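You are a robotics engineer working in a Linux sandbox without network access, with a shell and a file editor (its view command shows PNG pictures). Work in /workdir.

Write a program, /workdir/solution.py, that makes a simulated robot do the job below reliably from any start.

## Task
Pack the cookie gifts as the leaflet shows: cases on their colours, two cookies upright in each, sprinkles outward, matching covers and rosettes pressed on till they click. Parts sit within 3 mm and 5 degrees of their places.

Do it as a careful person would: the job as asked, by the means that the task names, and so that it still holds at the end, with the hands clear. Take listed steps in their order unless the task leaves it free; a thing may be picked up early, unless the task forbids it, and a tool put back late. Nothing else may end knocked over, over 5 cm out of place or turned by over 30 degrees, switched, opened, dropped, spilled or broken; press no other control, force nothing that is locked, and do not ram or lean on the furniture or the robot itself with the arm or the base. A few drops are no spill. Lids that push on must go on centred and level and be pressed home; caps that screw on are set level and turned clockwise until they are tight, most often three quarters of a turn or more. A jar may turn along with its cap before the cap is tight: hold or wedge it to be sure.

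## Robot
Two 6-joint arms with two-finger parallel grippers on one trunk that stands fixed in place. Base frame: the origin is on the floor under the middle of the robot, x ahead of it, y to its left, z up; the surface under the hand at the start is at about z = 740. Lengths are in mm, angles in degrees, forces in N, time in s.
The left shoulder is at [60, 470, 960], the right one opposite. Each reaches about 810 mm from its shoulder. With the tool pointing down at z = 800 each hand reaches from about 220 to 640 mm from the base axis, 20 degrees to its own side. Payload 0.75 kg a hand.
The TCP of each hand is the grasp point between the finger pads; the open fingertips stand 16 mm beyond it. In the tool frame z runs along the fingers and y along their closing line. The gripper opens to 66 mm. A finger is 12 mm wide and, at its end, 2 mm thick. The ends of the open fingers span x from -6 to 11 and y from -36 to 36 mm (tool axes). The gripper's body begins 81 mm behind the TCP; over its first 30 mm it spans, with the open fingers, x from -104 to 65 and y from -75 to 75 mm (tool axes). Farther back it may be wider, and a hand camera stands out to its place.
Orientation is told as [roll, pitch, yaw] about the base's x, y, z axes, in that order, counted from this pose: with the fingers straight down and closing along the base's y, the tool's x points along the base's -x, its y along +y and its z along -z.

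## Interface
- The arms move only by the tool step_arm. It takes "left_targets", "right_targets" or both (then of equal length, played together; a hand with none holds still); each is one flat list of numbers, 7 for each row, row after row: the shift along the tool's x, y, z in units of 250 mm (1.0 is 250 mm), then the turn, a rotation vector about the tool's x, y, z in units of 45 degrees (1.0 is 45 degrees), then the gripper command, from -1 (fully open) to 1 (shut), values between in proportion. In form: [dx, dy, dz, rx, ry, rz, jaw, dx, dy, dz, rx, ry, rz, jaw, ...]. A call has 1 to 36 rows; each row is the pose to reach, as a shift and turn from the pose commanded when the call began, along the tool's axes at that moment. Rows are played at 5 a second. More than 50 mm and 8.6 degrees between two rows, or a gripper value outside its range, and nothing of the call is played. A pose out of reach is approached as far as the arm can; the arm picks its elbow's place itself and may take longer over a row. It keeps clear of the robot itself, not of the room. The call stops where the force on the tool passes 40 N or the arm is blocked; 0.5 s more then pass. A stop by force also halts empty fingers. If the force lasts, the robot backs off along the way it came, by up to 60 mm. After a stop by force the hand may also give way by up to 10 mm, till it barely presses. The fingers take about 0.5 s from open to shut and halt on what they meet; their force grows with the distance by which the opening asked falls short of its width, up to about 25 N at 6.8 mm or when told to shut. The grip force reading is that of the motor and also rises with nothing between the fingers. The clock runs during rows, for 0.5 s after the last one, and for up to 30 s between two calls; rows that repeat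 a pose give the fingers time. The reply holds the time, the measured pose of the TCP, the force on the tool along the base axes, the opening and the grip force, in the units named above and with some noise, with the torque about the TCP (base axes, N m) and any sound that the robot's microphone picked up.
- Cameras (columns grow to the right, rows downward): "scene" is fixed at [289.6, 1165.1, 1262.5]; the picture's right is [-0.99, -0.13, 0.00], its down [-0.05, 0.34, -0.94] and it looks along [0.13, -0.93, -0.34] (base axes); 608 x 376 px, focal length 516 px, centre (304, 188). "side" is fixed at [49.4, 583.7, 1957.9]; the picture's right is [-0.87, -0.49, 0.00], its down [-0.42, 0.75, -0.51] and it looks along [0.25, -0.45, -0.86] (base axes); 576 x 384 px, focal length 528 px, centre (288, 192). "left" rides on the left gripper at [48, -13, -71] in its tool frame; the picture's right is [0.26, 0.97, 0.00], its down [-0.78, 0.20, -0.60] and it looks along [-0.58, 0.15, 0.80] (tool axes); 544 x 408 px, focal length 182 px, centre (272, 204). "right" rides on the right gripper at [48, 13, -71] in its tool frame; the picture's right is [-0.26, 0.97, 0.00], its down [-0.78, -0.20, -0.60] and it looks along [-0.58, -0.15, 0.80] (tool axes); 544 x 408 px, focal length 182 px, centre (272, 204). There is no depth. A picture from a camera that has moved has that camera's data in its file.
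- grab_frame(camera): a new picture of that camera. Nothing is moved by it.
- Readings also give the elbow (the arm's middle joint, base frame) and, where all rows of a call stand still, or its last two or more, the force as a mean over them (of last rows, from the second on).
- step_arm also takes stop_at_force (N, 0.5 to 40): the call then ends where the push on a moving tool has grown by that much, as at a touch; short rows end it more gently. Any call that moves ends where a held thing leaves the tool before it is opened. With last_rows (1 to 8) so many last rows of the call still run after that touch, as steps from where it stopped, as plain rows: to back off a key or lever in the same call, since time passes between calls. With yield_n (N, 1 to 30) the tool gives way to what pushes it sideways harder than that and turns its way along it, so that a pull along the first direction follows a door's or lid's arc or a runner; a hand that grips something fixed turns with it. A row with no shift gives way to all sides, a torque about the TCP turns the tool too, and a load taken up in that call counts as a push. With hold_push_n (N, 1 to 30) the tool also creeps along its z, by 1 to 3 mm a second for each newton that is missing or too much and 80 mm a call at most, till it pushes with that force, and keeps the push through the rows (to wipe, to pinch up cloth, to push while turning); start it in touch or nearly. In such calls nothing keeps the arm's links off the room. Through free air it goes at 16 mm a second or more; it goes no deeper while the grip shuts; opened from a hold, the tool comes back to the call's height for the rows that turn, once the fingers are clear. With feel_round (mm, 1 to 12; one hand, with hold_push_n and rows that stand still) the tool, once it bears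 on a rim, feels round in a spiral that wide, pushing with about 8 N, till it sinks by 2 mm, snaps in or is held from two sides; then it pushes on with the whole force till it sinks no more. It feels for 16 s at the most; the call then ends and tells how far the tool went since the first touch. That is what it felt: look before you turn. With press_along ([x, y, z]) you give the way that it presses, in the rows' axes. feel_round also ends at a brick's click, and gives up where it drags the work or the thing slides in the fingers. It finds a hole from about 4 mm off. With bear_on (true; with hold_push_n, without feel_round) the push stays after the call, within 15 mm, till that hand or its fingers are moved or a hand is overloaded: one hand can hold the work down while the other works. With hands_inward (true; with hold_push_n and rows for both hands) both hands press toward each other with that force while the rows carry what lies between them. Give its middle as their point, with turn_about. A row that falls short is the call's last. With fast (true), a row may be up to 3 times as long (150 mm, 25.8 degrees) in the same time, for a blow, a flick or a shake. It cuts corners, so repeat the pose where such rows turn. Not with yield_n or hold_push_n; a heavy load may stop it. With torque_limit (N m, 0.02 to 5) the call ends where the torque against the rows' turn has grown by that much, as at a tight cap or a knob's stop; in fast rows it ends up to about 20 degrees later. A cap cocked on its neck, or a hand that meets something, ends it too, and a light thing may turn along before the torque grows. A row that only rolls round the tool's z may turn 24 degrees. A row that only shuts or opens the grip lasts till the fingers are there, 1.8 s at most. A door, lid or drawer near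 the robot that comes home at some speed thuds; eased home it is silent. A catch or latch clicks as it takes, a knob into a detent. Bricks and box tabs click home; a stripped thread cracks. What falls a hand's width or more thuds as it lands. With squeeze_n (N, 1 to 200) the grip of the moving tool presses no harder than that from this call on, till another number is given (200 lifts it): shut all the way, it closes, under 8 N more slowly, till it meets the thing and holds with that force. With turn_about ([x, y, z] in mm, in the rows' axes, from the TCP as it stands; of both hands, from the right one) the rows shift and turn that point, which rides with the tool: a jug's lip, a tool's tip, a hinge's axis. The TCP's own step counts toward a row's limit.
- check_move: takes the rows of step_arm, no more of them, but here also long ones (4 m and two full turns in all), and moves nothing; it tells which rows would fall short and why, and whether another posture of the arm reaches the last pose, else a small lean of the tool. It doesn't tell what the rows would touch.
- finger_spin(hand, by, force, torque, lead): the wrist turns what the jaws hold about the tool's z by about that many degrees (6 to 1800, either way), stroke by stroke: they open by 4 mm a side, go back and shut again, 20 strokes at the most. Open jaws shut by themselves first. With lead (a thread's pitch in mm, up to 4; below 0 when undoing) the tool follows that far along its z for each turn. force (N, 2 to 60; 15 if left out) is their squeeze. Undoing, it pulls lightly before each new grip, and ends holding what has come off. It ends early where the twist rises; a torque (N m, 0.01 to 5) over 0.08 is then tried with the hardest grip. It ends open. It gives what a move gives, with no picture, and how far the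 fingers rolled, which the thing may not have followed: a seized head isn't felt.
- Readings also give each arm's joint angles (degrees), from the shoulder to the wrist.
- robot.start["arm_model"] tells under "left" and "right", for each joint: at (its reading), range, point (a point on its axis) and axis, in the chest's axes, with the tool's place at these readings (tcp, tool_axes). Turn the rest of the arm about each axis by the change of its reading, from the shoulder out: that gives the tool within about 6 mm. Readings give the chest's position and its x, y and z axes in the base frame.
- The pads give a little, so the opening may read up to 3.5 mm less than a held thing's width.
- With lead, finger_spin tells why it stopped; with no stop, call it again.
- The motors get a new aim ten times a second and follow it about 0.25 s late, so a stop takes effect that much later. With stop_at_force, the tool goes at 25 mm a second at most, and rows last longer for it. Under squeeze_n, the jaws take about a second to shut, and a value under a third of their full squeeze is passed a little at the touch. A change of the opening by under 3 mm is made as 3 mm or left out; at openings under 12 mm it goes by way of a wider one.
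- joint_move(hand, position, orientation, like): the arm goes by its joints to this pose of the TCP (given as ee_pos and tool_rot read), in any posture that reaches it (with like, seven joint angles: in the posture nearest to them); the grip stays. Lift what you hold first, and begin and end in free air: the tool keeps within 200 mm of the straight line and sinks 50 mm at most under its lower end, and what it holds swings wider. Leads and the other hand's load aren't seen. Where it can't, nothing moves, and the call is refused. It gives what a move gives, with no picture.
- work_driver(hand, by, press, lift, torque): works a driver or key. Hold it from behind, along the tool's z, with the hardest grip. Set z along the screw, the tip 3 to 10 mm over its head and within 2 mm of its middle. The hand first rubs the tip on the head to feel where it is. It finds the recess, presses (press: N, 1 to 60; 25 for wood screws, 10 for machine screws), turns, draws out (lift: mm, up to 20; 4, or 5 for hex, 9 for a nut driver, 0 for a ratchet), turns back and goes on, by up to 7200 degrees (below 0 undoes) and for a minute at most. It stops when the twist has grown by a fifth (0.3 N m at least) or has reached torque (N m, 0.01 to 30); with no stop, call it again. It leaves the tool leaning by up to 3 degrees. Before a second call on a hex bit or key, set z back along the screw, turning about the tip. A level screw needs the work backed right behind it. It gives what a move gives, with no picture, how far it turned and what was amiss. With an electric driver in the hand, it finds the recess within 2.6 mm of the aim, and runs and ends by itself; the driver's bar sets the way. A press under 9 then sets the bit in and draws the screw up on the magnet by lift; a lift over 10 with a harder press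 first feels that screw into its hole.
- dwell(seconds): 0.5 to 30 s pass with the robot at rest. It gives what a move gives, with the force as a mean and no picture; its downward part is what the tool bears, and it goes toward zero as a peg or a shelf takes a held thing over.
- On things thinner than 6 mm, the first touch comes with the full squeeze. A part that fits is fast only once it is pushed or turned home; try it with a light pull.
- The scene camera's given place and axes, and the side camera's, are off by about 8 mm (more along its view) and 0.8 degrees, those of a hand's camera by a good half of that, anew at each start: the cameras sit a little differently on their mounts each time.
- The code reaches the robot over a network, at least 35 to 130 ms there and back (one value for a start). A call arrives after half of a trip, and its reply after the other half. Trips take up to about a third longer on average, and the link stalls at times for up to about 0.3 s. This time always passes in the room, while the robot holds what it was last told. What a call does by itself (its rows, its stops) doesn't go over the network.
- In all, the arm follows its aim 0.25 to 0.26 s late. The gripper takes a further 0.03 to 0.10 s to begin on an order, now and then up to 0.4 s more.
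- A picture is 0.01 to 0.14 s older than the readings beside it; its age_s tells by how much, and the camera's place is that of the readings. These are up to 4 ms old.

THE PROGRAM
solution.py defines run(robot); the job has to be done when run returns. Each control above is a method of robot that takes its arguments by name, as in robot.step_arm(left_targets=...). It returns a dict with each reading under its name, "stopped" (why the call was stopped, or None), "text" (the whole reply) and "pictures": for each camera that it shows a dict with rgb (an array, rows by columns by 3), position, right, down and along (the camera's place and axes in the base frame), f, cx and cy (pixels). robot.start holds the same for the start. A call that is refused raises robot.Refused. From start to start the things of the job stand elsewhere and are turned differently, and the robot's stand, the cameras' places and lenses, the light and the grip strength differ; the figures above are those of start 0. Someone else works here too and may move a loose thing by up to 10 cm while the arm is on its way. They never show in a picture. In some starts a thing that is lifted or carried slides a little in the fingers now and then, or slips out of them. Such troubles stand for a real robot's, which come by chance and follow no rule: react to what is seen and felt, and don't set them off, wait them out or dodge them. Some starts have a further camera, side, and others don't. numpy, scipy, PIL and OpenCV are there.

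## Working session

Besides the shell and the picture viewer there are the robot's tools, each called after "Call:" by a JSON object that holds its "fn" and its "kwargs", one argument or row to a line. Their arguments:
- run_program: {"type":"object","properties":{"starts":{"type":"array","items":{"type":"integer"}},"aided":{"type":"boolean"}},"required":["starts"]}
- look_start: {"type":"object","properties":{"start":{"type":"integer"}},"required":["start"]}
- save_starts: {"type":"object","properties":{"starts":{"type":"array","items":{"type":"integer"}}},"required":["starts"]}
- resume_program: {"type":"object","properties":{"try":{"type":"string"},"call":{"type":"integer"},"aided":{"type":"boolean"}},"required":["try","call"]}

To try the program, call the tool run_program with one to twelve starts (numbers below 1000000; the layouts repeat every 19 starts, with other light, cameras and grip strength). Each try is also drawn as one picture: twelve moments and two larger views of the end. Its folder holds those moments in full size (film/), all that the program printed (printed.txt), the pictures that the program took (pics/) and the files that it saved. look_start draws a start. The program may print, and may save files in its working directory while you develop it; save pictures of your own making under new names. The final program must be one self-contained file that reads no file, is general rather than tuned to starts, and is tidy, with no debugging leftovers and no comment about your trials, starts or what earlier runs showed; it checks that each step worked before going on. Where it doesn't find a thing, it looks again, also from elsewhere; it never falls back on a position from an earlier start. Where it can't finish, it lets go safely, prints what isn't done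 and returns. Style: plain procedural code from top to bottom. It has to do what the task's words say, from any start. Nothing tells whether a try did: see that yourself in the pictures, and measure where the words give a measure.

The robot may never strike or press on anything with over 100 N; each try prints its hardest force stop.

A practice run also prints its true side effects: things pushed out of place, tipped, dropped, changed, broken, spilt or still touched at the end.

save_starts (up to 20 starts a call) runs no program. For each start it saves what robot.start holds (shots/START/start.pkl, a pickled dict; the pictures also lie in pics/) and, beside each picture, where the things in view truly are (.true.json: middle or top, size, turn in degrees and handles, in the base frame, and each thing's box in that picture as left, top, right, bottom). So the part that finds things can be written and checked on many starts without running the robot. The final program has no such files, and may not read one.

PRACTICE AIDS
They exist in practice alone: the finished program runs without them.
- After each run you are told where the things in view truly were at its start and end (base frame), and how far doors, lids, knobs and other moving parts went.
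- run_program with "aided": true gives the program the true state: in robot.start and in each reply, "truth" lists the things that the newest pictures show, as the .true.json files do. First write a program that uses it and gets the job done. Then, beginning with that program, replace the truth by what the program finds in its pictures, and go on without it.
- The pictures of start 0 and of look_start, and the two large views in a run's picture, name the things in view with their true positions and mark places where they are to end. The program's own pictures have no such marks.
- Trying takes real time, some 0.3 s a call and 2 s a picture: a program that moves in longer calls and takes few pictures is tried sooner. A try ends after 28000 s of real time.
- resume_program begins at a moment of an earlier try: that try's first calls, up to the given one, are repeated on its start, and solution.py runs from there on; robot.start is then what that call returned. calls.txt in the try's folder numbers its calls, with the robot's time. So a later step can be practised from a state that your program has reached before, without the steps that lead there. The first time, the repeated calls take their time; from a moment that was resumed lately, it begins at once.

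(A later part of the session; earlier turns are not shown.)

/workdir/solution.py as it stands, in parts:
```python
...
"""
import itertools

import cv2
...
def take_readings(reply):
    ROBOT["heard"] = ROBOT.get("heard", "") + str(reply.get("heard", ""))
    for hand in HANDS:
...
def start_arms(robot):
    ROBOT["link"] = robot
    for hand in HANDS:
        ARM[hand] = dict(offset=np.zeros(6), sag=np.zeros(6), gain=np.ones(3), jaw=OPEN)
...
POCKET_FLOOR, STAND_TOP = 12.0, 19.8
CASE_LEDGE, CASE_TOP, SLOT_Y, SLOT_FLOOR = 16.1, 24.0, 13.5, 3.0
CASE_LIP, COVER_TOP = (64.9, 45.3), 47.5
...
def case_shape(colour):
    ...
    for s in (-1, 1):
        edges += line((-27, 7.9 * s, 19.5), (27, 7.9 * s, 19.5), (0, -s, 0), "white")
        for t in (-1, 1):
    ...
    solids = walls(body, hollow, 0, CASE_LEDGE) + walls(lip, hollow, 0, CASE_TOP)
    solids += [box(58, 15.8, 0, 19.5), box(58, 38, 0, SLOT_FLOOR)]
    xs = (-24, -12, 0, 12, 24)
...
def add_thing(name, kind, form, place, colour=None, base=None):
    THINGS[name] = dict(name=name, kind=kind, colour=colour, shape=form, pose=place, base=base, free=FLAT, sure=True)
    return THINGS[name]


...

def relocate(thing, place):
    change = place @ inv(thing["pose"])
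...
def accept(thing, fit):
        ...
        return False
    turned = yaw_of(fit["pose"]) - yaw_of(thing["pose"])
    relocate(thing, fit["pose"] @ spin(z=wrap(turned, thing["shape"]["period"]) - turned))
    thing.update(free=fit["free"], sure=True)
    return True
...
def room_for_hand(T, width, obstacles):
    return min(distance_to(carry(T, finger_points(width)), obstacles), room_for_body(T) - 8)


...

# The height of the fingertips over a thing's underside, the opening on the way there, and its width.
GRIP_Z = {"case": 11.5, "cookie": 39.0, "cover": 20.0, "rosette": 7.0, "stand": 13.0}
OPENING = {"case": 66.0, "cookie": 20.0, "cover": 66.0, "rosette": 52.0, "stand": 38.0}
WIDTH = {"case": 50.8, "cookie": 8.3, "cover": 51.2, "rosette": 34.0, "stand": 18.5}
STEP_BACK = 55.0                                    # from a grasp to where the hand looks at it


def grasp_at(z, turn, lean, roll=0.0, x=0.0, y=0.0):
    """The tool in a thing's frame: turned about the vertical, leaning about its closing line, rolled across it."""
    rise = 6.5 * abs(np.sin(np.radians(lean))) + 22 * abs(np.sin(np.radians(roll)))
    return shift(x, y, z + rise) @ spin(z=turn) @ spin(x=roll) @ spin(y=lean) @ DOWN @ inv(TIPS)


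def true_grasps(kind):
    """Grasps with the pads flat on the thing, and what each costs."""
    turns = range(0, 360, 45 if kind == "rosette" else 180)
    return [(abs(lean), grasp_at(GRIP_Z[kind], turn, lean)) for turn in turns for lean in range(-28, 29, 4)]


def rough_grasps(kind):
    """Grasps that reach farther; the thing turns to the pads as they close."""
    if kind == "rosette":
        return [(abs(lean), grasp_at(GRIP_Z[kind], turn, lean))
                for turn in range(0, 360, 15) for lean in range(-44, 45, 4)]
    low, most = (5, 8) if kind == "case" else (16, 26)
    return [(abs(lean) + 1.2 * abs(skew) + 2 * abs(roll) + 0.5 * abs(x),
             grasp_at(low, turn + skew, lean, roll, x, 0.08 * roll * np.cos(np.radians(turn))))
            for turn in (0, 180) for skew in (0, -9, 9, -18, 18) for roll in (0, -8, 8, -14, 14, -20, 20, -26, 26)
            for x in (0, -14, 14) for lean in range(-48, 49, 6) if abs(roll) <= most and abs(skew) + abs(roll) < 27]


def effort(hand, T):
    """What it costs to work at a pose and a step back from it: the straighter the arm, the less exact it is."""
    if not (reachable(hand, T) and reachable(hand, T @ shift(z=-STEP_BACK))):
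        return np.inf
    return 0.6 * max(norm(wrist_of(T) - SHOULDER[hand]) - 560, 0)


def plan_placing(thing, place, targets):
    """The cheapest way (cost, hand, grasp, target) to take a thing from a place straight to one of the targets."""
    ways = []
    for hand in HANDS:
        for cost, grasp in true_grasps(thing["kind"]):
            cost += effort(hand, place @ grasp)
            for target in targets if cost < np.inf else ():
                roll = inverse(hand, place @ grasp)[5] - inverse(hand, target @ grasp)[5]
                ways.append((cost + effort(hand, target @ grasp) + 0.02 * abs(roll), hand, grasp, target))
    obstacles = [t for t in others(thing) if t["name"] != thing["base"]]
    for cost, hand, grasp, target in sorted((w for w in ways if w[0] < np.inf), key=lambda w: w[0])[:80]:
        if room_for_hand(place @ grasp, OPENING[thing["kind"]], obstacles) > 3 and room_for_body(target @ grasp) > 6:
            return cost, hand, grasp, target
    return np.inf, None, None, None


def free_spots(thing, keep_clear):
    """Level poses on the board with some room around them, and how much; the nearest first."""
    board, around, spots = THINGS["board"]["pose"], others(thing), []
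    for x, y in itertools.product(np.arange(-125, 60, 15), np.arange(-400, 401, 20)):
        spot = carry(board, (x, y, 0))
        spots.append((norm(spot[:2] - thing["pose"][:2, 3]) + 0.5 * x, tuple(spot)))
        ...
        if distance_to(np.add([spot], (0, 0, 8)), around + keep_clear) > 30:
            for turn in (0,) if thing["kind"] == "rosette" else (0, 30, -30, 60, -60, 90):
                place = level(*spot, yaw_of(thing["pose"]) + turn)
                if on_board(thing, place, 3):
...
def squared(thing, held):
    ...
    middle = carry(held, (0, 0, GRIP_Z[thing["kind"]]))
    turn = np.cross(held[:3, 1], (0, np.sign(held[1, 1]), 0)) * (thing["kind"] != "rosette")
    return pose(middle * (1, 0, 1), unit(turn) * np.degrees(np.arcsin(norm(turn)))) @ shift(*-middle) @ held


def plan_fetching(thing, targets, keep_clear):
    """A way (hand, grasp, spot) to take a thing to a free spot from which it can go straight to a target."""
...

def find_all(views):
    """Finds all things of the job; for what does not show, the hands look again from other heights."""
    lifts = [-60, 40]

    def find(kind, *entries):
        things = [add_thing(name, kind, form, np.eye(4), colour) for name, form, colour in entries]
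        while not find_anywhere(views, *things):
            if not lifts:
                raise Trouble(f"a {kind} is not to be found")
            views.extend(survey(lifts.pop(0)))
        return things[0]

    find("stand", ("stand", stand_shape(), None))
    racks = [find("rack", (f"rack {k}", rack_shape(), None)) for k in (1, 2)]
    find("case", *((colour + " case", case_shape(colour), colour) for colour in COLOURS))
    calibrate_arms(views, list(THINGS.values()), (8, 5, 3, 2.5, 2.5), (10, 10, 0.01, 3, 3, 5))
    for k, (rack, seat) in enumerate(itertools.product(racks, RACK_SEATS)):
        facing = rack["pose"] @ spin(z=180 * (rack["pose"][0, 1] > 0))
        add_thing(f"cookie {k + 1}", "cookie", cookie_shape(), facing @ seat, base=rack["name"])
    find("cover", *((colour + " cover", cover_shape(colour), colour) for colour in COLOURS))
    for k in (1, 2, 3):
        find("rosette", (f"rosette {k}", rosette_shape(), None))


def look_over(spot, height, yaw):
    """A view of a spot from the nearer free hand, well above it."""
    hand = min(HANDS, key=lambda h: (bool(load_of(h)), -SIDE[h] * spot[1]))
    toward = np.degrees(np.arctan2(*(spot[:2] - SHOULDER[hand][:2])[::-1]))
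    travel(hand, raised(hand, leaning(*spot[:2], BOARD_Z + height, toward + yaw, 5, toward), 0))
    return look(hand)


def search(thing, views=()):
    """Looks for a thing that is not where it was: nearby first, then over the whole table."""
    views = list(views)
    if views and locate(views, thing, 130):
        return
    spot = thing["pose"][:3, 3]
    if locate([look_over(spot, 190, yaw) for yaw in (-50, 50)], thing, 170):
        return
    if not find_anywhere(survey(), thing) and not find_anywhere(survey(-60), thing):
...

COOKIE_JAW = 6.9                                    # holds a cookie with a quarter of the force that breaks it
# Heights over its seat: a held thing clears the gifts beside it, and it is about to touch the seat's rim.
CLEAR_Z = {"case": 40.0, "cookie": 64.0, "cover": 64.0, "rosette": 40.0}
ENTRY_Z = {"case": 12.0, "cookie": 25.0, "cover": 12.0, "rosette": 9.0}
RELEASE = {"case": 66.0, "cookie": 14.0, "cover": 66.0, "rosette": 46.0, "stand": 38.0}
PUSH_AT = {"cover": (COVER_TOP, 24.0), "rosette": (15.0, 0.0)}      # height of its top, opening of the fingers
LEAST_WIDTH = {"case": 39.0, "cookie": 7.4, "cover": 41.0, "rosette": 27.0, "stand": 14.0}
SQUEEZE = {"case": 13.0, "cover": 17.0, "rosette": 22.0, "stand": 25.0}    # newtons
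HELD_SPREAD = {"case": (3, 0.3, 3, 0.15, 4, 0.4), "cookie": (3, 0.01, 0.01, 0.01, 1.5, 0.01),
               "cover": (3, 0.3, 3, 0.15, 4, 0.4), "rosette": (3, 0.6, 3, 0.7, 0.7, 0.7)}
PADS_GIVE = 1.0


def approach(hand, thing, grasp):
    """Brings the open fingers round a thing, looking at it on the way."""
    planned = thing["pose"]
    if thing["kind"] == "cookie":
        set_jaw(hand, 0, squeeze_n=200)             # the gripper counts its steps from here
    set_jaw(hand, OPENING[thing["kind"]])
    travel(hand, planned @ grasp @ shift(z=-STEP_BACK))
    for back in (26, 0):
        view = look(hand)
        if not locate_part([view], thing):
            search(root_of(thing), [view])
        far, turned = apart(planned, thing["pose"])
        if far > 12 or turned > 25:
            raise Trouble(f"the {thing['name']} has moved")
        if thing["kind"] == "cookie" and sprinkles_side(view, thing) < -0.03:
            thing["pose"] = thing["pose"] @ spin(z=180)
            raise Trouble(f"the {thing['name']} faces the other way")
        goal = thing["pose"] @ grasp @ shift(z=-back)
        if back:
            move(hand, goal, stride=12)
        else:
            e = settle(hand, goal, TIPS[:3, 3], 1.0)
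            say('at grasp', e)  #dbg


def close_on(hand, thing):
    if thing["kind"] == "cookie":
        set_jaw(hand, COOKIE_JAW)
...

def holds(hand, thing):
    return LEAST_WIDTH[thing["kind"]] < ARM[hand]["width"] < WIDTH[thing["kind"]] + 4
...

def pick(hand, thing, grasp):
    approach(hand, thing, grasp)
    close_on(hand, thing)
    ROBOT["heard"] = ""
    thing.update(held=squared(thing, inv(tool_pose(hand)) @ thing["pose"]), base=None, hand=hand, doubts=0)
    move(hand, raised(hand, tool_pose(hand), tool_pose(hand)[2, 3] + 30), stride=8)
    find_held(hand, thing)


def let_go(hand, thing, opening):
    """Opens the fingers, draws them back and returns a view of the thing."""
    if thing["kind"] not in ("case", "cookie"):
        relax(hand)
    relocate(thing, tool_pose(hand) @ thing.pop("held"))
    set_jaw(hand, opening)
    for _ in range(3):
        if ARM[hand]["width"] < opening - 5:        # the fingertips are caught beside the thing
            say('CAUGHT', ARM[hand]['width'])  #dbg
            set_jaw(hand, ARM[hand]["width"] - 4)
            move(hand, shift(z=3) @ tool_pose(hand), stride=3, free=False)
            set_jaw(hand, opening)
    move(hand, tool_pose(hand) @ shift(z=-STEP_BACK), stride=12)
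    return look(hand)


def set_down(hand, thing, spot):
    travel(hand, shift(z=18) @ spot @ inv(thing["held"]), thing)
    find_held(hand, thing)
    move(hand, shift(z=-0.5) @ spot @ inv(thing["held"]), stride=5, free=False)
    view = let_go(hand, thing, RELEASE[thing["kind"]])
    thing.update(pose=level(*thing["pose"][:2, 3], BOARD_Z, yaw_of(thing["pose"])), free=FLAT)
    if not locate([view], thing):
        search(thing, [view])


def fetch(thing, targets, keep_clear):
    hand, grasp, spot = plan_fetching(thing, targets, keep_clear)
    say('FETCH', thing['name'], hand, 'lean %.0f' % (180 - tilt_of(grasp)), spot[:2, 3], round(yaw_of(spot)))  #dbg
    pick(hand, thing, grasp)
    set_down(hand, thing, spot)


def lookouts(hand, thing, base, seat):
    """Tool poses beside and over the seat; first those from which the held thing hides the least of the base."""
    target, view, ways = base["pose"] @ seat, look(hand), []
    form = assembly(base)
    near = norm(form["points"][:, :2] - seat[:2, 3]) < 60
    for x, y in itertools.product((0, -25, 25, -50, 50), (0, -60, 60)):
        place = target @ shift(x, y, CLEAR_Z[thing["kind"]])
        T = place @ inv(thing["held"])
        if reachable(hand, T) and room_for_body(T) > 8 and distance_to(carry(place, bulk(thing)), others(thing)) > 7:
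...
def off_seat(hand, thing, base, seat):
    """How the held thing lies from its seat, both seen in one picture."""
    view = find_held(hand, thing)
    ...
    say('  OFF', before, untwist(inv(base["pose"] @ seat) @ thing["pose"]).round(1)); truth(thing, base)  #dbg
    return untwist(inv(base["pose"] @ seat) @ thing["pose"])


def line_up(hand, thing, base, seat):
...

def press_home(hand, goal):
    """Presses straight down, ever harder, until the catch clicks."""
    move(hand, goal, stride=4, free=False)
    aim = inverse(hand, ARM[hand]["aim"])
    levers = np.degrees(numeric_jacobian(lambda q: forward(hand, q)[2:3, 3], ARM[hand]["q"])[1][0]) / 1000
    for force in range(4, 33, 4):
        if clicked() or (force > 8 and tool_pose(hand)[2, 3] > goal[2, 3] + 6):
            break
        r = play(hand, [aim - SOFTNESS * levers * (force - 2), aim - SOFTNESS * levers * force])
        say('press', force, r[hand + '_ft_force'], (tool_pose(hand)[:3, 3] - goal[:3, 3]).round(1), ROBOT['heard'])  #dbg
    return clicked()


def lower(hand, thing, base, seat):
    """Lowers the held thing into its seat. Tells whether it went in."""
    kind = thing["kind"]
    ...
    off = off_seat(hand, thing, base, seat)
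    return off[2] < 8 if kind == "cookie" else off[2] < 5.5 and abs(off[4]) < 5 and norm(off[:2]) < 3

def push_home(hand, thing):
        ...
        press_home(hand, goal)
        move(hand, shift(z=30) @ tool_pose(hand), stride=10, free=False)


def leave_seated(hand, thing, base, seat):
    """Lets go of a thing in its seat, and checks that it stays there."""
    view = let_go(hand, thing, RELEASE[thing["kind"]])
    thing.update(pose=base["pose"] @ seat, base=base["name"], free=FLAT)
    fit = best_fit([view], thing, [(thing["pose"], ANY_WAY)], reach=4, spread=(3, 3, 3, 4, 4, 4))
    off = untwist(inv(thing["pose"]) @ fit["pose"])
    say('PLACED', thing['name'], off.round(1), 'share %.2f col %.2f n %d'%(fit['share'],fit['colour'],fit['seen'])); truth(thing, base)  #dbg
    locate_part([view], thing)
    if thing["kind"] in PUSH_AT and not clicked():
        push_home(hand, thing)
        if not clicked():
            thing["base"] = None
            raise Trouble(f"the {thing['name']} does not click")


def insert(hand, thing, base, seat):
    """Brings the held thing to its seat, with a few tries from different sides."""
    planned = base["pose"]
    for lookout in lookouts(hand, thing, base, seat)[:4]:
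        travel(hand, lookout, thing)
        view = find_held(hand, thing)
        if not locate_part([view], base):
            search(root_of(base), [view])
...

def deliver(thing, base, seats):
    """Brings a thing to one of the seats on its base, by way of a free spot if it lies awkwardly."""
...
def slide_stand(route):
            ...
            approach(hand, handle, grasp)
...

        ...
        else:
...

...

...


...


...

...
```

```bash
cd /workdir && cat tmp/cov.py; ls shots | tr '\n' ' '; ls runs | tail -30 | tr '\n' ' '; echo; cat runs/025_*/say.txt 2>/dev/null | grep 'at grasp' | python -c "
import sys,re,numpy as np
a=np.array([[float(x) for x in re.findall(r'-?\d+\.?\d*',l.split('grasp')[1])] for l in sys.stdin])
n=np.linalg.norm(a,axis=1); print(len(a),np.percentile(n,[50,90,99]),a[np.argsort(-n)[:8]])"; ls runs/025_start49; grep -h PLACED runs/025_*/say.txt | grep -v 'rosette\|cover' | awk '{print}' | python -c "
import sys,re,numpy as np
R={}
for l in sys.stdin:
    k='cookie' if 'cookie' in l else 'case'
    v=[float(x) for x in re.findall(r'-?\d+\.?\d*',l[l.index('[',3):])]; R.setdefault(k,[]).append(v)
for k,v in R.items():
    v=np.array(v); print(k,len(v),abs(v).max(0),v.min(0))"
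```

```text
exec(open('/workdir/dev/bundle2.py').read())
for h in HANDS: ARM[h]=dict(offset=np.zeros(6))
add_thing('board','board',board_shape(),level(485,-20,BOARD_Z,0))
for kind,form in (('case',case_shape('red')),('cover',cover_shape('red')),('rosette',rosette_shape())):
    G=sorted(rough_grasps(kind),key=lambda g:g[0]); print(kind,len(G))
    for x in range(700,539,-40):
        row=''
        for y in range(0,-481,-60):
            n=0
            for yaw in range(0,180,22) if kind!='rosette' else (0,):
                t=dict(name='t',kind=kind,shape=form); P=resting(t,level(x,y,BOARD_Z,yaw))[-1][0]
                gs=G[::-1] if norm(np.array([x-60,y+470]))>620 else G
                n+=any(effort('right',P@g)<np.inf and room_for_hand(P@g,OPENING[kind],[])>2 for c,g in gs[::3] if norm(wrist_of(P@g)-SHOULDER['right'])<REACH)
            row+=' %d'%n
        print(x,row)
0 1 10 11 12 13 14 15 16 17 18 2 3 4 5 6 7 8 9 022_start21 022_start22 022_start23 022_start24 022_start29 022_start30 023_start22 024_start24 025_start25 025_start26 025_start27 025_start28 025_start31 025_start32 025_start33 025_start34 025_start35 025_start36 025_start37 025_start49 026_start0 026_start1 026_start2 026_start3 026_start4 026_start5 026_start6 026_start7 026_start8 026_start9 
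257 [0.83246622 1.32075736 2.22020156] [[-0.34 -0.52 -2.6 ]
 [ 0.81  0.35 -2.52]
 [ 0.05  0.61 -2.17]
 [ 0.28 -0.33 -2.15]
 [-0.58  0.12 -2.  ]
 [ 0.41 -0.88 -1.84]
 [-0.28 -0.9   1.64]
 [ 0.15  0.03 -1.82]]
calls.txt
film
film.png
log.pkl
pics
printed.txt
say.txt
solution.py
case 36 [  1.2    1.4    1.1    2.     1.4    0.5    1.     0.99 204.  ] [ -1.2   -1.4   -1.1   -2.    -1.4   -0.5    0.87   0.36 179.  ]
cookie 68 [  1.7    2.4    2.4    3.6    3.3    3.5    0.85   0.96 266.  ] [ -1.7   -1.    -1.6   -3.6   -3.3   -3.5    0.51   0.36 104.  ]
```

```bash
cd /workdir && cp -r src src_v026b && cat > tmp/e1.py <<'EOF'
exec(open('dev/ed.py').read())
# ---- scene
sub('f_','''    THINGS[name] = dict(name=name, kind=kind, colour=colour, shape=form, pose=place, base=base, free=FLAT, sure=True)
''','''    THINGS[name] = dict(name=name, kind=kind, colour=colour, shape=form, pose=place, base=base,
                        free=FLAT, sure=True, tries=0)
''',
'''def relocate(thing, place):''','''def lose(thing):
    """Notes that a thing may have fallen."""
    thing.update(base=None, sure=False)
    if thing["kind"] == "cookie":
        thing.update(kind="disc", shape=disc_shape(), pose=thing["pose"] @ inv(LYING))


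def relocate(thing, place):''',
'''    return accept(thing, fit if fit["score"] > flat["score"] + 0.08 else flat)
''','''    if tilt_of(fit["pose"]) < 5:
        fit.update(pose=level(*fit["pose"][:3, 3], yaw_of(fit["pose"])), free=FLAT)
    return accept(thing, fit if fit["score"] > flat["score"] + 0.08 else flat)
''',
'''    turned = yaw_of(fit["pose"]) - yaw_of(thing["pose"])
    relocate(thing, fit["pose"] @ spin(z=wrap(turned, thing["shape"]["period"]) - turned))
''','''    turned = yaw_of(inv(thing["pose"]) @ fit["pose"])
    relocate(thing, fit["pose"] @ spin(z=wrap(turned, thing["shape"]["period"]) - turned))
''')
# ---- motion
sub('g_','''    return min(distance_to(carry(T, finger_points(width)), obstacles), room_for_body(T) - 8)
''','''    """How far the hand stays from the obstacles; the fingertips may come right down to the board."""
    fingers = carry(T, finger_points(width))
    floor = min(distance_to(fingers, of_kind("board")), fingers[:, 2].min() - TABLE_Z)
    return min(distance_to(fingers, obstacles), floor + 5.5, room_for_body(T) - 8)
''')
cut('g_','# The height of the fingertips','def effort','''# The height of the fingertips over a thing's underside, the opening on the way there, and its width.
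GRIP_Z = {"case": 11.5, "cookie": 39.0, "disc": 1.0, "cover": 20.0, "rosette": 7.0, "stand": 13.0}
OPENING = {"case": 66.0, "cookie": 20.0, "disc": 66.0, "cover": 66.0, "rosette": 52.0, "stand": 38.0}
WIDTH = {"case": 50.8, "cookie": 8.3, "disc": 55.0, "cover": 51.2, "rosette": 34.0, "stand": 18.5}
ROUND = ("rosette", "disc")
STEP_BACK = 55.0                                    # from a grasp to where the hand looks at it
LAST_RESORT = 150.0                                 # the extra cost of a grasp that a case may slip from


def grasp_at(z, turn, lean, roll=0.0, x=0.0, y=0.0):
    """The tool in a thing's frame: turned about the vertical, leaning about its closing line, rolled across it."""
    rise = 6.5 * abs(np.sin(np.radians(lean))) + 22 * abs(np.sin(np.radians(roll)))
    return shift(x, y, z + rise) @ spin(z=turn) @ spin(x=roll) @ spin(y=lean) @ DOWN @ inv(TIPS)


def true_grasps(kind):
    """Grasps with the pads flat on the thing, and what each costs. A disc is taken slantwise, to be stood up."""
    if kind == "disc":
        return [(abs(lean - 40) + 0.05 * turn, grasp_at(GRIP_Z[kind], turn, way * lean, x=-0.1 * lean))
                for turn, way in ((0, 1), (180, -1)) for lean in range(32, 57, 4)]
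    turns = range(0, 360, 45 if kind == "rosette" else 180)
    return [(abs(lean), grasp_at(GRIP_Z[kind], turn, lean)) for turn in turns for lean in range(-28, 29, 4)]


def grasps_all_round(z, step):
    return [(abs(lean), grasp_at(z, turn, lean)) for turn in range(0, 360, step) for lean in range(-52, 53, 4)]


def rough_grasps(kind):
    """Grasps that reach farther; the thing turns to the pads as they close."""
    if kind == "rosette":
        return grasps_all_round(GRIP_Z[kind], 15)
    if kind == "disc":
        return [(cost + 4 * z, grasp) for z in (1, 4.5) for cost, grasp in grasps_all_round(z, 18)]
    grasps = []
    for skew, roll in itertools.product((0, -9, 9, -18, 18), (0, -8, 8, -14, 14, -20, 20, -26, 26)):
        slant = abs(skew) + abs(roll)
        if slant < 27 and (kind == "cover" or abs(roll) < 9):
            cost = 1.2 * abs(skew) + 2 * abs(roll) + LAST_RESORT * (kind == "case" and slant > 9)
            for z, turn, x in itertools.product((5, 12) if kind == "case" else (16,), (0, 180), (0, -14, 14)):
                y = 0.04 * roll * np.cos(np.radians(turn))
                grasps += [(cost + z + 0.5 * abs(x) + abs(lean), grasp_at(z, turn + skew, lean, roll, x, y))
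                           for lean in range(-48, 49, 6)]
    return grasps


''')
cut('g_','def plan_placing','def free_spots','''def plan_placing(thing, place, targets):
    """The cheapest way (cost, hand, grasp, target's number) to take a thing from a place straight to a target."""
    ways = []
    for hand in HANDS:
        for cost, grasp in true_grasps(thing["kind"]):
            cost += effort(hand, place @ grasp)
            for k, target in enumerate(targets) if cost < np.inf else ():
                roll = inverse(hand, place @ grasp)[5] - inverse(hand, target @ grasp)[5]
                ways.append((cost + effort(hand, target @ grasp) + 0.02 * abs(roll), hand, grasp, k))
    obstacles = [t for t in others(thing) if t["name"] != thing["base"]]
    for cost, hand, grasp, k in sorted((w for w in ways if w[0] < np.inf), key=lambda w: w[0])[:80]:
        if room_for_hand(place @ grasp, OPENING[thing["kind"]], obstacles) > 3 and room_for_body(targets[k] @ grasp) > 6:
            return cost, hand, grasp, k
    return np.inf, None, None, None


''')
sub('g_','''    board, around, spots = THINGS["board"]["pose"], others(thing), []
''','''    board, around, spots = THINGS["board"]["pose"], others(thing), []
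    turns = [t for t in sorted(range(-180, 180, 30), key=abs) if wrap(t, thing["shape"]["period"]) == t]
''','''            for turn in (0,) if thing["kind"] == "rosette" else (0, 30, -30, 60, -60, 90):
''','''            for turn in turns:
''','''(thing["kind"] != "rosette")
    return pose(middle''','''(thing["kind"] not in ROUND)
    return pose(middle''')
cut('g_','def plan_fetching',None,'''def cheapest_grasps(thing, grasps, opening):
    """A few ways (cost, hand, grasp) for each hand that have room; other ones after a try that failed."""
    ways, skip = [], thing["tries"] % 4
    for hand in HANDS:
        costs = sorted(((cost + effort(hand, thing["pose"] @ grasp), hand, grasp) for cost, grasp in grasps),
                       key=lambda way: way[0])
        roomy = (way for way in costs
                 if way[0] < np.inf and room_for_hand(thing["pose"] @ way[2], opening, others(thing)) > 2)
        ways += list(itertools.islice(roomy, 5 + skip))[-5:]
    return sorted(ways, key=lambda way: way[0])


def plan_fetching(thing, ways, targets, keep_clear):
    """One of the ways (hand, grasp, spot) to take a thing to a free spot from which it can go to a target."""
    spots = list(free_spots(thing, keep_clear))
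    for limit, gap, goals in ((20, 24, targets), (35, 16, targets), (50, 12, targets), (1000, 12, [])):
        for spot in (place for place, room in spots if room > gap):
            for cost, hand, grasp in ways:
                T = spot @ inv(squared(thing, inv(grasp)))
                if (cost - ways[0][0] + effort(hand, T) < limit
                        and room_for_hand(T, OPENING[thing["kind"]], others(thing)) > 5):
                    if not goals or plan_placing(thing, spot, goals)[0] < limit + 10:
                        return hand, grasp, spot
                    break
    raise Trouble(f"there is no way to fetch the {thing['name']}")


def plan_dragging(case):
    """A way (hand, touch, pull) to draw a case nearer with the shut fingertips in its hollow, or None."""
    ways, middle = [], case["pose"][:3, 3]
    for cost, hand, touch in cheapest_grasps(case, grasps_all_round(CASE_DIVIDER + 1.5, 15), 0):
        for way, length in itertools.product(range(0, 360, 15), (30, 50, 70)):
            pull = carry(spin(z=way), (length, 0, 0))
            gain = norm(middle - SHOULDER[hand]) - norm(middle + pull - SHOULDER[hand])
            if gain > 20:
                ways.append((0.5 * cost - gain, hand, touch, pull))
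    for _, hand, touch, pull in sorted(ways, key=lambda way: way[0]):
        places = [shift(*(part * pull)) @ case["pose"] for part in (0.33, 0.66, 1)]
        room = [distance_to(carry(place, bulk(case)), others(case)) for place in places]
        if (min(room) > 8 and room[-1] > 14 and on_board(case, places[-1], 5)
                and all(room_for_hand(place @ touch, 0, others(case)) > 2 for place in places)):
            return hand, touch, pull
    return None
''')
sub('c_','''CASE_LEDGE, CASE_TOP, SLOT_Y, SLOT_FLOOR = 16.1, 24.0, 13.5, 3.0''','''CASE_LEDGE, CASE_DIVIDER, CASE_TOP, SLOT_Y, SLOT_FLOOR = 16.1, 19.5, 24.0, 13.5, 3.0''',
'''line((-27, 7.9 * s, 19.5), (27, 7.9 * s, 19.5), (0, -s, 0), "white")''','''line((-27, 7.9 * s, CASE_DIVIDER), (27, 7.9 * s, CASE_DIVIDER), (0, -s, 0), "white")''',
'box(58, 15.8, 0, 19.5)','box(58, 15.8, 0, CASE_DIVIDER)')
# ---- survey
cut('h_','def find_all',None,'''def find_all(views):
    """Finds the things of the job; for what does not show, the hands look again from other heights."""
    lifts = [-60, 40]

    def find(kind, *entries):
        things = [add_thing(name, kind, form, np.eye(4), colour) for name, form, colour in entries]
        while not find_anywhere(views, *things) and lifts:
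            views.extend(survey(lifts.pop(0)))
        for thing in things:
            if not thing["sure"]:
                print(f"The {THINGS.pop(thing['name'])['name']} is not to be found.")

    find("stand", ("stand", stand_shape(), None))
    for k in (1, 2):
        find("rack", (f"rack {k}", rack_shape(), None))
    find("case", *((colour + " case", case_shape(colour), colour) for colour in COLOURS))
    calibrate_arms(views, list(THINGS.values()), (8, 5, 3, 2.5, 2.5), (10, 10, 0.01, 3, 3, 5))
    for k, (rack, seat) in enumerate(itertools.product(of_kind("rack"), RACK_SEATS)):
        facing = rack["pose"] @ spin(z=180 * (rack["pose"][0, 1] > 0))
        add_thing(f"cookie {k + 1}", "cookie", cookie_shape(), facing @ seat, base=rack["name"])
    find("cover", *((colour + " cover", cover_shape(colour), colour) for colour in COLOURS))
    for k in (1, 2, 3):
        find("rosette", (f"rosette {k}", rosette_shape(), None))


def look_over(spot, height, yaw):
    """A view of a spot from the nearer free hand, well above it."""
    hand = min(HANDS, key=lambda h: (bool(load_of(h)), -SIDE[h] * spot[1]))
    toward = np.degrees(np.arctan2(*(spot[:2] - SHOULDER[hand][:2])[::-1]))
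    set_jaw(hand, OPEN)
    travel(hand, raised(hand, leaning(*spot[:2], BOARD_Z + height, toward + yaw, 5, toward), 0))
    return look(hand)


def search(thing, views=()):
    """Looks for a thing that is not where it was: nearby first, then over the whole table."""
    if views and locate(views, thing, 130):
        return
    spot = thing["pose"][:3, 3]
    views = [look_over(spot, 170, yaw) for yaw in (-80, 0, 80)]
    if thing["sure"] and locate(views, thing, 170):
        return
    if thing["kind"] in LOOSE:
        for neighbour in others(thing):
            if neighbour["sure"] and not neighbour["base"] and distance_to([spot], [neighbour]) < 50:
                locate(views, neighbour)
        if locate_fallen(views, thing, 120):
            return
    if not find_anywhere(survey(), thing) and not find_anywhere(survey(-60), thing):
        if thing["kind"] != "stand":
            for member in family(thing):
                del THINGS[member["name"]]
        raise Trouble(f"the {thing['name']} is not to be found")


def find_lost():
    """Finds what may have fallen. A disc that has stayed upright is a cookie again."""
    for thing in [t for t in THINGS.values() if not t["sure"]]:
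        search(thing)
        if thing["kind"] == "disc" and tilt_of(thing["pose"] @ LYING) < 24:
            thing.update(kind="cookie", shape=cookie_shape(), pose=thing["pose"] @ LYING, free=FLAT)
''')
# ---- handling
cut('i_','COOKIE_JAW =','def close_on','''COOKIE_JAW = 6.9                                    # holds a cookie with a quarter of the force that breaks it
# Heights over its seat: a held thing clears the gifts beside it, and it is about to touch the seat's rim.
CLEAR_Z = {"case": 40.0, "cookie": 64.0, "disc": 62.0, "cover": 64.0, "rosette": 40.0}
ENTRY_Z = {"case": 12.0, "cookie": 25.0, "disc": 19.0, "cover": 12.0, "rosette": 9.0}
RELEASE = dict(OPENING, cookie=14.0, rosette=46.0)
PUSH_AT = {"cover": (COVER_TOP, 24.0), "rosette": (15.0, 0.0)}      # height of its top, opening of the fingers
LEAST_WIDTH = {"case": 39.0, "cookie": 7.4, "disc": 46.0, "cover": 41.0, "rosette": 27.0, "stand": 14.0}
SQUEEZE = {"case": 13.0, "disc": 8.0, "cover": 17.0, "rosette": 22.0, "stand": 25.0}       # newtons
# How far a held thing may be off its expected pose, along and about its own axes.
HELD_SPREAD = {"case": (3, 0.3, 3, 0.15, 4, 0.4), "cookie": (3, 0.01, 0.01, 0.01, 1.5, 0.01),
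               "disc": (3, 1, 3, 3, 5, 4), "cover": (3, 0.3, 3, 0.15, 4, 0.4), "rosette": (3, 0.6, 3, 0.7, 0.7, 0.7)}
PADS_GIVE = 1.0


def approach(hand, thing, grasp, opening):
    """Brings the fingers to a thing, looking at it on the way. Returns by how much they miss their place."""
    planned = thing["pose"]
    if thing["kind"] == "cookie":
        set_jaw(hand, 0, squeeze_n=200)             # the gripper counts its steps from here
    set_jaw(hand, opening)
    for back in (STEP_BACK, 26):
        goal = thing["pose"] @ grasp @ shift(z=-back)
        travel(hand, goal) if back == STEP_BACK else move(hand, goal, stride=12)
        view = look(hand)
        if not locate_part([view], thing):
            search(root_of(thing), [view])
        far, turned = apart(planned, thing["pose"])
        if far > 12 or turned > 25 or apart(tool_pose(hand), view_tool(view))[0] > 5:
            raise Trouble(f"the {thing['name']} has moved")
        if thing["kind"] == "cookie" and sprinkles_side(view, thing) < -0.03:
            thing["pose"] = thing["pose"] @ spin(z=180)
            raise Trouble(f"the {thing['name']} faces the other way")
    if abs(grasp[2, 1]) > 0.2:                      # rolled fingers have little room beside the thing
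        settle(hand, thing["pose"] @ shift(z=14) @ grasp, TIPS[:3, 3], 1.0)
    e = settle(hand, thing["pose"] @ grasp, TIPS[:3, 3], 1.0)
    say('at grasp', e)  #dbg
    return norm(e)


''')
cut('i_','def close_on','def holds','''def grip(hand, thing, grasp):
    """Closes the fingers on a thing. Tells whether they hold it."""
    if approach(hand, thing, grasp, OPENING[thing["kind"]]) > 4:
        return False
    if thing["kind"] == "cookie":
        set_jaw(hand, COOKIE_JAW)
    else:
        set_jaw(hand, 0, squeeze_n=SQUEEZE[thing["kind"]])
    say('closed', ARM[hand]['width'], ARM[hand]['grip'])  #dbg
    return holds(hand, thing)


''')
cut('i_','def pick','def lookouts','''def pick(hand, thing, grasp):
    if not grip(hand, thing, grasp):
        lose(thing)
        raise Trouble(f"the fingers missed the {thing['name']}")
    ROBOT["heard"] = ""
    thing.update(held=squared(thing, inv(tool_pose(hand)) @ thing["pose"]), base=None, hand=hand, doubts=0)
    move(hand, raised(hand, tool_pose(hand), tool_pose(hand)[2, 3] + 30), stride=8)
    find_held(hand, thing)


def let_go(hand, thing, opening):
    """Opens the fingers, draws them back and returns a view of the thing."""
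    held = thing.pop("held")
    if thing["kind"] not in ("case", "cookie"):
        relax(hand)
    relocate(thing, tool_pose(hand) @ held)
    set_jaw(hand, opening)
    for _ in range(3):
        if ARM[hand]["width"] < opening - 5:        # the fingertips are caught beside the thing
            say('CAUGHT', ARM[hand]['width'])  #dbg
            set_jaw(hand, ARM[hand]["width"] - 4)
            move(hand, shift(z=3) @ tool_pose(hand), stride=3, free=False)
            set_jaw(hand, opening)
    move(hand, tool_pose(hand) @ shift(z=-STEP_BACK), stride=12)
    return look(hand)


def leave_on_board(hand, thing, opening):
    """Lets go of a thing on the board, and finds where it has come to rest."""
    view = let_go(hand, thing, opening)
    relocate(thing, level(*thing["pose"][:2, 3], BOARD_Z, yaw_of(thing["pose"])))
    thing["free"] = FLAT
    if not locate([view], thing):
        search(thing, [view])


def set_down(hand, thing, spot):
    """Puts the held thing on a free spot; from a little higher if it may hang askew."""
    travel(hand, shift(z=18) @ spot @ inv(thing["held"]), thing)
    find_held(hand, thing)
    move(hand, shift(z=8 if thing["doubts"] else -0.5) @ spot @ inv(thing["held"]), stride=5, free=False)
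    leave_on_board(hand, thing, RELEASE[thing["kind"]])


def drag(case, hand, touch, pull):
    """Draws a case over the board, with the shut fingertips pressing lightly on its divider."""
    approach(hand, case, touch, 0)
    start = shift(z=-4.5) @ case["pose"] @ touch
    case.update(held=inv(tool_pose(hand)) @ case["pose"], hand=hand)
    r = move(hand, start, shift(*pull) @ start, stride=8, free=False)
    say('dragged', r[hand + '_ft_force'], untwist(inv(tool_pose(hand)) @ shift(*pull) @ start).round(1))  #dbg
    move(hand, shift(z=6) @ tool_pose(hand), stride=6, free=False)
    leave_on_board(hand, case, 0)


def fetch(thing, targets, keep_clear):
    """Brings a thing to a free spot, or at least nearer."""
    ways = cheapest_grasps(thing, rough_grasps(thing["kind"]), OPENING[thing["kind"]])
    if thing["kind"] == "case" and thing["pose"][2, 3] < BOARD_Z + 4 and all(w[0] > LAST_RESORT for w in ways):
        plan = plan_dragging(thing)
        if plan:
            say('DRAG', thing['name'], thing['pose'][:2, 3], plan[0], 'lean %.0f' % (180 - tilt_of(plan[1])), plan[2])  #dbg
            return drag(thing, *plan)
    hand, grasp, spot = plan_fetching(thing, ways, targets, keep_clear)
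    say('FETCH', thing['name'], hand, 'cost %.0f lean %.0f' % (ways[0][0], 180 - tilt_of(grasp)), spot[:2, 3], round(yaw_of(spot)))  #dbg
    pick(hand, thing, grasp)
    set_down(hand, thing, spot)


''')
sub('i_','''    target, view, ways = base["pose"] @ seat, look(hand), []
    form = assembly(base)
''','''    form, view, ways = assembly(base), look(hand), []
''','''        place = target @ shift(x, y, CLEAR_Z[thing["kind"]])
''','''        place = base["pose"] @ shift(x, y, CLEAR_Z[thing["kind"]]) @ seat
''','''    """How the held thing lies from its seat, both seen in one picture."""''','''    """How the held thing lies from its seat, in the base's axes, both seen in one picture."""''',
'''    return untwist(inv(base["pose"] @ seat) @ thing["pose"])

''','''    return untwist(shift(*-seat[:3, 3]) @ inv(base["pose"]) @ thing["pose"] @ inv(seat) @ shift(*seat[:3, 3]))

''','''    return off[2] < 8 if kind == "cookie" else off[2]''','''    return off[2] < 8 if kind in ("cookie", "disc") else off[2]''')
cut('i_','def press_home','def lower','''def press_home(hand, goal):
    """Presses straight down, ever harder, until the catch clicks."""
    with contextlib.suppress(Trouble):              # a stop by force ends the pressing
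        move(hand, goal, stride=4, free=False)
        aim = inverse(hand, ARM[hand]["aim"])
        levers = np.degrees(numeric_jacobian(lambda q: forward(hand, q)[2:3, 3], ARM[hand]["q"])[1][0]) / 1000
        for force in range(4, 33, 4):
            if clicked() or (force > 8 and tool_pose(hand)[2, 3] > goal[2, 3] + 6):
                break
            r = play(hand, [aim - SOFTNESS * levers * (force - 2), aim - SOFTNESS * levers * force])
            say('press', force, r[hand + '_ft_force'], (tool_pose(hand)[:3, 3] - goal[:3, 3]).round(1), ROBOT['heard'])  #dbg
    return clicked()


''')
sub('a_','import itertools\n','import contextlib\nimport itertools\n')
sub('i_','''        move(hand, shift(z=30) @ tool_pose(hand), stride=10, free=False)

''','''        move(hand, shift(z=30) @ tool_pose(hand), stride=10, free=False)
    return clicked()

''')
cut('i_','def leave_seated','def insert','''def leave_seated(hand, thing, base, seat):
    """Lets go of a thing in its seat, and checks that it stays there."""
    loose = thing["kind"] in PUSH_AT and not clicked()
    thing.update(base=None if loose else base["name"], free=FLAT)
    view = let_go(hand, thing, RELEASE[thing["kind"]])
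    thing.update(pose=base["pose"] @ seat, base=base["name"])
    fit = best_fit([view], thing, [(thing["pose"], ANY_WAY)], reach=4, spread=(3, 3, 3, 4, 4, 4))
    far, turned = apart(thing["pose"], fit["pose"])
    say('PLACED', thing['name'], untwist(inv(thing["pose"]) @ fit["pose"]).round(1), 'share %.2f col %.2f n %d'%(fit['share'],fit['colour'],fit['seen'])); truth(thing, base)  #dbg
    if thing["kind"] not in PUSH_AT and (fit["share"] < 0.4 or far > 5 or turned > 7):
        lose(thing)
        raise Trouble(f"the {thing['name']} does not sit right")
    locate_part([view], thing)
    if loose:
        thing["base"] = None
        if not push_home(hand, thing):
            lose(thing)
            raise Trouble(f"the {thing['name']} does not click")
        thing["base"] = base["name"]


''')
cut('i_','def deliver',None,'''def deliver(thing, sites):
    """Brings a thing to one of the sites (base, seat), by way of a free spot if it lies awkwardly."""
    for fetched in range(4):
        targets = [base["pose"] @ seat for base, seat in sites]
        cost, hand, grasp, k = plan_placing(thing, thing["pose"], targets)
        if hand and (thing["kind"] not in LOOSE or (thing["free"] == FLAT and (cost < 45 or fetched))):
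            say('DELIVER', thing['name'], hand, 'lean %.0f cost %.0f' % (180 - tilt_of(grasp), cost))  #dbg
            pick(hand, thing, grasp)
            return insert(hand, thing, *sites[k])
        if thing["kind"] in LOOSE and fetched < 3:
            fetch(thing, targets, [])
    raise Trouble(f"the {thing['name']} is out of reach")


def vacant(sites):
    """Those of the sites in which no cookie stands."""
    return [(base, seat) for base, seat in sites
            if all(apart(base["pose"] @ seat, t["pose"])[0] > 10 for t in family(base)[1:])]


def rack_sites():
    return vacant([(rack, seat @ spin(z=turn)) for rack in of_kind("rack") for seat in RACK_SEATS for turn in (0, 180)])


def stand_up(disc):
    """Stands a fallen cookie in a rack, from where it can be taken by its faces."""
    lose(disc)
    find_lost()
    if disc["kind"] == "disc":
        deliver(disc, [(rack, seat @ inv(LYING)) for rack, seat in rack_sites()])
        lose(disc)
        find_lost()


def lay_aside(hand, thing):
    """Sets the held thing down on the nearest free spot."""
    for spot, room in free_spots(thing, []):
        T = spot @ inv(thing["held"])
        if room > 15 and effort(hand, T) < 20 and room_for_hand(T, OPENING[thing["kind"]], others(thing)) > 5:
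            return set_down(hand, thing, spot)
    raise Trouble(f"there is no room for the {thing['name']}")


def free_hand(hand):
    """Gets a hand empty and up. A cookie goes back into a rack, anything else onto a free spot."""
    thing = load_of(hand)
    if thing and thing["kind"] == "stand":
        leave_on_board(hand, thing, OPEN if ARM[hand]["width"] > 30 else RELEASE["stand"])
    elif thing and not holds(hand, thing):
        thing["pose"] = tool_pose(hand) @ thing.pop("held")
        say('DROPPED', thing['name'], thing['pose'][:3, 3])  #dbg
        lose(thing)
    elif thing:
        move(hand, raised(hand, tool_pose(hand), HIGH_Z), stride=10, free=False)
        sites = rack_sites() if thing["kind"] == "cookie" and thing["tries"] < 4 else []
        costs = [effort(hand, rack["pose"] @ seat @ inv(thing["held"])) for rack, seat in sites]
        insert(hand, thing, *sites[np.argmin(costs)]) if min(costs, default=np.inf) < np.inf else lay_aside(hand, thing)
    if tool_pose(hand)[2, 3] < HIGH_Z - 5:
        if ARM[hand]["width"] > ARM[hand]["jaw"] + 1:
            set_jaw(hand, ARM[hand]["width"] + 12)
        move(hand, raised(hand, tool_pose(hand), HIGH_Z), stride=15, free=False)
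''')
# ---- task
sub('j_','''            approach(hand, handle, grasp)
            close_on(hand, handle)
''','''            if not grip(hand, handle, grasp):
                raise Trouble(f"the fingers missed the {handle['name']}")
''','''            view = let_go(hand, stand, RELEASE[handle["kind"]])
            relocate(stand, level(*stand["pose"][:2, 3], BOARD_Z, yaw_of(stand["pose"])))
            return locate([view], stand) or search(stand, [view])
''','''            return leave_on_board(hand, stand, RELEASE[handle["kind"]])
''','''            targets = [route[-1] @ seat for seat in case_seats(thing["colour"])] if thing["kind"] == "case" else []
            fetch(thing, targets, [dict(THINGS["stand"], pose=T) for T in route])
''','''            sites = sites_for("case", thing["colour"]) if thing["kind"] == "case" else []
            with counted(thing):
                fetch(thing, [route[-1] @ seat for _, seat in sites], [dict(THINGS["stand"], pose=T) for T in route])
''')
cut('j_','# ---------------------------------------------------------------- the job',None,'''# ---------------------------------------------------------------- the job

PARTS = ("case", "cookie", "cookie", "cover", "rosette")    # of each gift, in the leaflet's order
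GIFT_ORDER = ("pink", "teal", "red")                        # the middle gift is packed last


@contextlib.contextmanager
def counted(thing):
    """Counts the tries with a thing that go wrong, so that the next one goes about it differently."""
    thing["tries"] += 1
    yield
    thing["tries"] -= 1


def gift(colour):
    """The parts of this gift that are in place."""
    return [t for case in of_kind("case") if case["colour"] == colour and case["base"] for t in family(case)]


def sites_for(kind, colour):
    """The sites (base, seat) for a part of this gift. In its seat a cookie's sprinkles face the case's wall."""
    if kind == "case":
        return [(THINGS["stand"], level(POCKET_X[colour], 0, POCKET_FLOOR, turn)) for turn in (0, 180)]
    case = THINGS[colour + " case"]
    if kind == "cookie":
        return vacant([(case, spin(z=turn) @ shift(0, SLOT_Y, SLOT_FLOOR)) for turn in (0, 180)])
    if kind == "cover":
        return [(case, level(0, 0, CASE_LEDGE, turn)) for turn in (0, 180)]
    return [(THINGS[colour + " cover"], level(0, 0, COVER_TOP, turn)) for turn in range(0, 360, 45)]


def choose(kind, colour, sites):
    """The part to take next: one that has come to lie on something, else the one that is easiest to place."""
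    targets = [base["pose"] @ seat for base, seat in sites]

    def cost(thing):
        stray = not thing["base"] and thing["pose"][2, 3] > BOARD_Z + 3
        stock = len(family(root_of(thing))) if colour == GIFT_ORDER[-1] else 0
        return min(plan_placing(thing, thing["pose"], targets)[0], 200) - 30 * stock - 200 * stray + 80 * thing["tries"]

    spare = [t for t in of_kind(kind) if t["colour"] in (None, colour) and root_of(t)["kind"] != "stand"]
    if not spare:
        raise Trouble(f"there is no {kind} for the {colour} gift")
    return min(spare, key=cost)


def pack(colour, count):
    """Sees to it that a gift has more than count parts. Fallen cookies wait till they are needed or in the way."""
    if len(gift(colour)) > count:
        return
    bring_stand()
    kind = PARTS[count]
    for disc in of_kind("disc") if kind == "cookie" else ():
        spare = [t for t in of_kind("cookie") if root_of(t)["kind"] != "stand"]
        if not spare or distance_to(carry(disc["pose"], bulk(disc)), [THINGS["stand"]]) < 25:
            with counted(disc):
                stand_up(disc)
    sites = sites_for(kind, colour)
    thing = choose(kind, colour, sites)
    with counted(thing):
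        deliver(thing, sites)


def persist(step, *arguments):
    """Carries out a step, with new tries when it goes wrong. Tells whether it got done."""
    for _ in range(7):
        try:
            for hand in HANDS if ROBOT["upset"] else ():
                free_hand(hand)
            find_lost()
            ROBOT["upset"] = False
            step(*arguments)
            return True
        except (Trouble, ROBOT["link"].Refused) as trouble:
            ROBOT["upset"] = True
            print(f"Trouble: {trouble}.")
            say('TROUBLE', trouble, ROBOT['heard'])  #dbg
    return False


def look_round():
    """Calibrates the robot and finds the things of the job."""
    THINGS.clear()
    views = survey()
    calibrate(views)
    find_all(views)
    if "stand" not in THINGS:
        raise Trouble("the job needs the stand")


def pack_all(first=0, last=15):
    stand = THINGS["stand"]
    home = WORK.setdefault('home', np.r_[stand["pose"][:2, 3], yaw_of(stand["pose"])])
    for k, (count, colour) in list(enumerate(itertools.product(range(len(PARTS)), GIFT_ORDER)))[first:last]:
        say('=====', k, PARTS[count], colour); snap(k)  #dbg
        if len(gift(colour)) == count:
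            persist(pack, colour, count)
    if last < 15: return  #dbg
    say('===== 15'); snap(15)  #dbg
    if not persist(move_stand, home, (30, 18)):
        print("Not done: the stand is not back at its place.")


WORK = {}  #dbg


def run(robot):
    start_arms(robot)
    if persist(look_round):
        pack_all()
    for hand in HANDS:
        persist(park, hand)
    for colour in COLOURS:
        lacking = PARTS[len(gift(colour)):]
        print(f"Not done: the {colour} gift lacks its {', '.join(lacking)}." if lacking else f"The {colour} gift is packed.")
''')
sub('b_','''    ROBOT["link"] = robot
''','''    ROBOT.update(link=robot, heard="", upset=False)
''','''ROBOT["heard"] = ROBOT.get("heard", "") + str(reply.get("heard", ""))''','''ROBOT["heard"] += str(reply.get("heard", ""))''')
EOF
python tmp/e1.py && ./mk.sh && python -m pyflakes solution.py 2>/dev/null | head; cat dev/bundle2.py dev/mkres.py; cat shots/0/*.true.json 2>/dev/null | head -30; ls shots/0 shots/0/pics
```

```text
1962 solution.py
exec(open('/workdir/dev/bundle.py').read())
SH={}
def shp(name):
    if name not in SH:
        w=name.replace('junk ','').split(); SH[name]=globals()[w[1]+'_shape'](w[0]) if w[0] in COLOURS else globals()[w[0]+'_shape']()
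    return SH[name]
def load(*runs,keep=lambda f:True):
    o=[]
    for r in runs:
        run='/workdir/runs/'+r; D=pickle.load(open(run+'/log.pkl','rb')); base=len(open(run+'/calls.txt').read().strip().split('\n'))-len(D['log'])
        for f in D['fits']:
            if not keep(f): continue
            v=f['view']; p=loadpic(run,0,v['hand'],D['log'][f['n']-1][2]['pictures'][v['hand']])
            v.update(image=np.clip(p['rgb']*v['gain'],0,255).round().astype(np.uint8),focal=p['f'],centre=np.array([p['cx'],p['cy']])-.5,fingers=fingers_shape(v['width']))
            def fam(n): return [n]+[x for k,(P,b) in f['things'].items() if b==n for x in fam(k)]
            own=fam(f['name']); f['run']=r
            f['solids']=np.concatenate([v['fingers'][1]@inv(v['tool'])@v['camera']]+[shp(k)['solids']@inv(P)@v['camera'] for k,(P,b) in f['things'].items() if k not in own and k!='board'])
            f['kids']=[(k,inv(f['things'][f['name']][0])@f['things'][k][0]) for k in own[1:]]; o.append(f)
    return o
def show(fs,sc,crop,cols,pose=lambda f:f['pose']):
    o=[]; c=[int(x*sc) for x in crop]
    for ff in fs:
        ff=ff if isinstance(ff,list) else [ff]; v=vw(ff[0]); it=[]
        for f in ff:
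            parts=[(f['name'],np.eye(4))]+f['kids']
            it+=[(shp(k),inv(v['camera'])@pose(f)@T,np.concatenate([f['solids']]+[shp(k2)['solids']@inv(pose(f)@T2)@v['camera'] for k2,T2 in parts if k2!=k])) for k,T in parts]
        im=overlay(v,it,sc)[c[1]:c[3],c[0]:c[2]].copy(); cv2.putText(im,'%s %d'%(ff[0]['run'][-6:],ff[0]['n']),(4,16),0,.6,(255,255,0),2); o.append(im)
    o+=[o[0]*0]*(-len(o)%cols); Image.fromarray(np.vstack([np.hstack(o[i:i+cols]) for i in range(0,len(o),cols)])).save('/workdir/tmp/a.png')
import sys,pickle,base64,zlib
D=pickle.load(open(f'/workdir/runs/{sys.argv[1]}/log.pkl','rb')); base=len(open(f'/workdir/runs/{sys.argv[1]}/calls.txt').read().strip().split('\n'))-len(D['log'])
print({k+base:v[0] for k,v in D['snap'].items()})
if len(sys.argv)>2:
    b=base64.b64encode(zlib.compress(D['snap'][int(sys.argv[2])-base][1])).decode()
    open('/workdir/dev/state.py','w').write(f'''
def resume(robot):
    import pickle,base64,zlib
    ROBOT['link']=robot
    for k,v in pickle.loads(zlib.decompress(base64.b64decode("{b}"))).items(): globals()[k].update(v)
    if 'reshape' in globals():
        for t in THINGS.values(): reshape(t); t['pose']=twist(untwist(t['pose']))
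''')
shots/0:
pics
start.pkl

shots/0/pics:
000_left.json
000_left.png
000_left.true.json
000_right.json
000_right.png
000_right.true.json
000_scene.json
000_scene.png
000_scene.true.json
000_side.json
000_side.png
000_side.true.json
```

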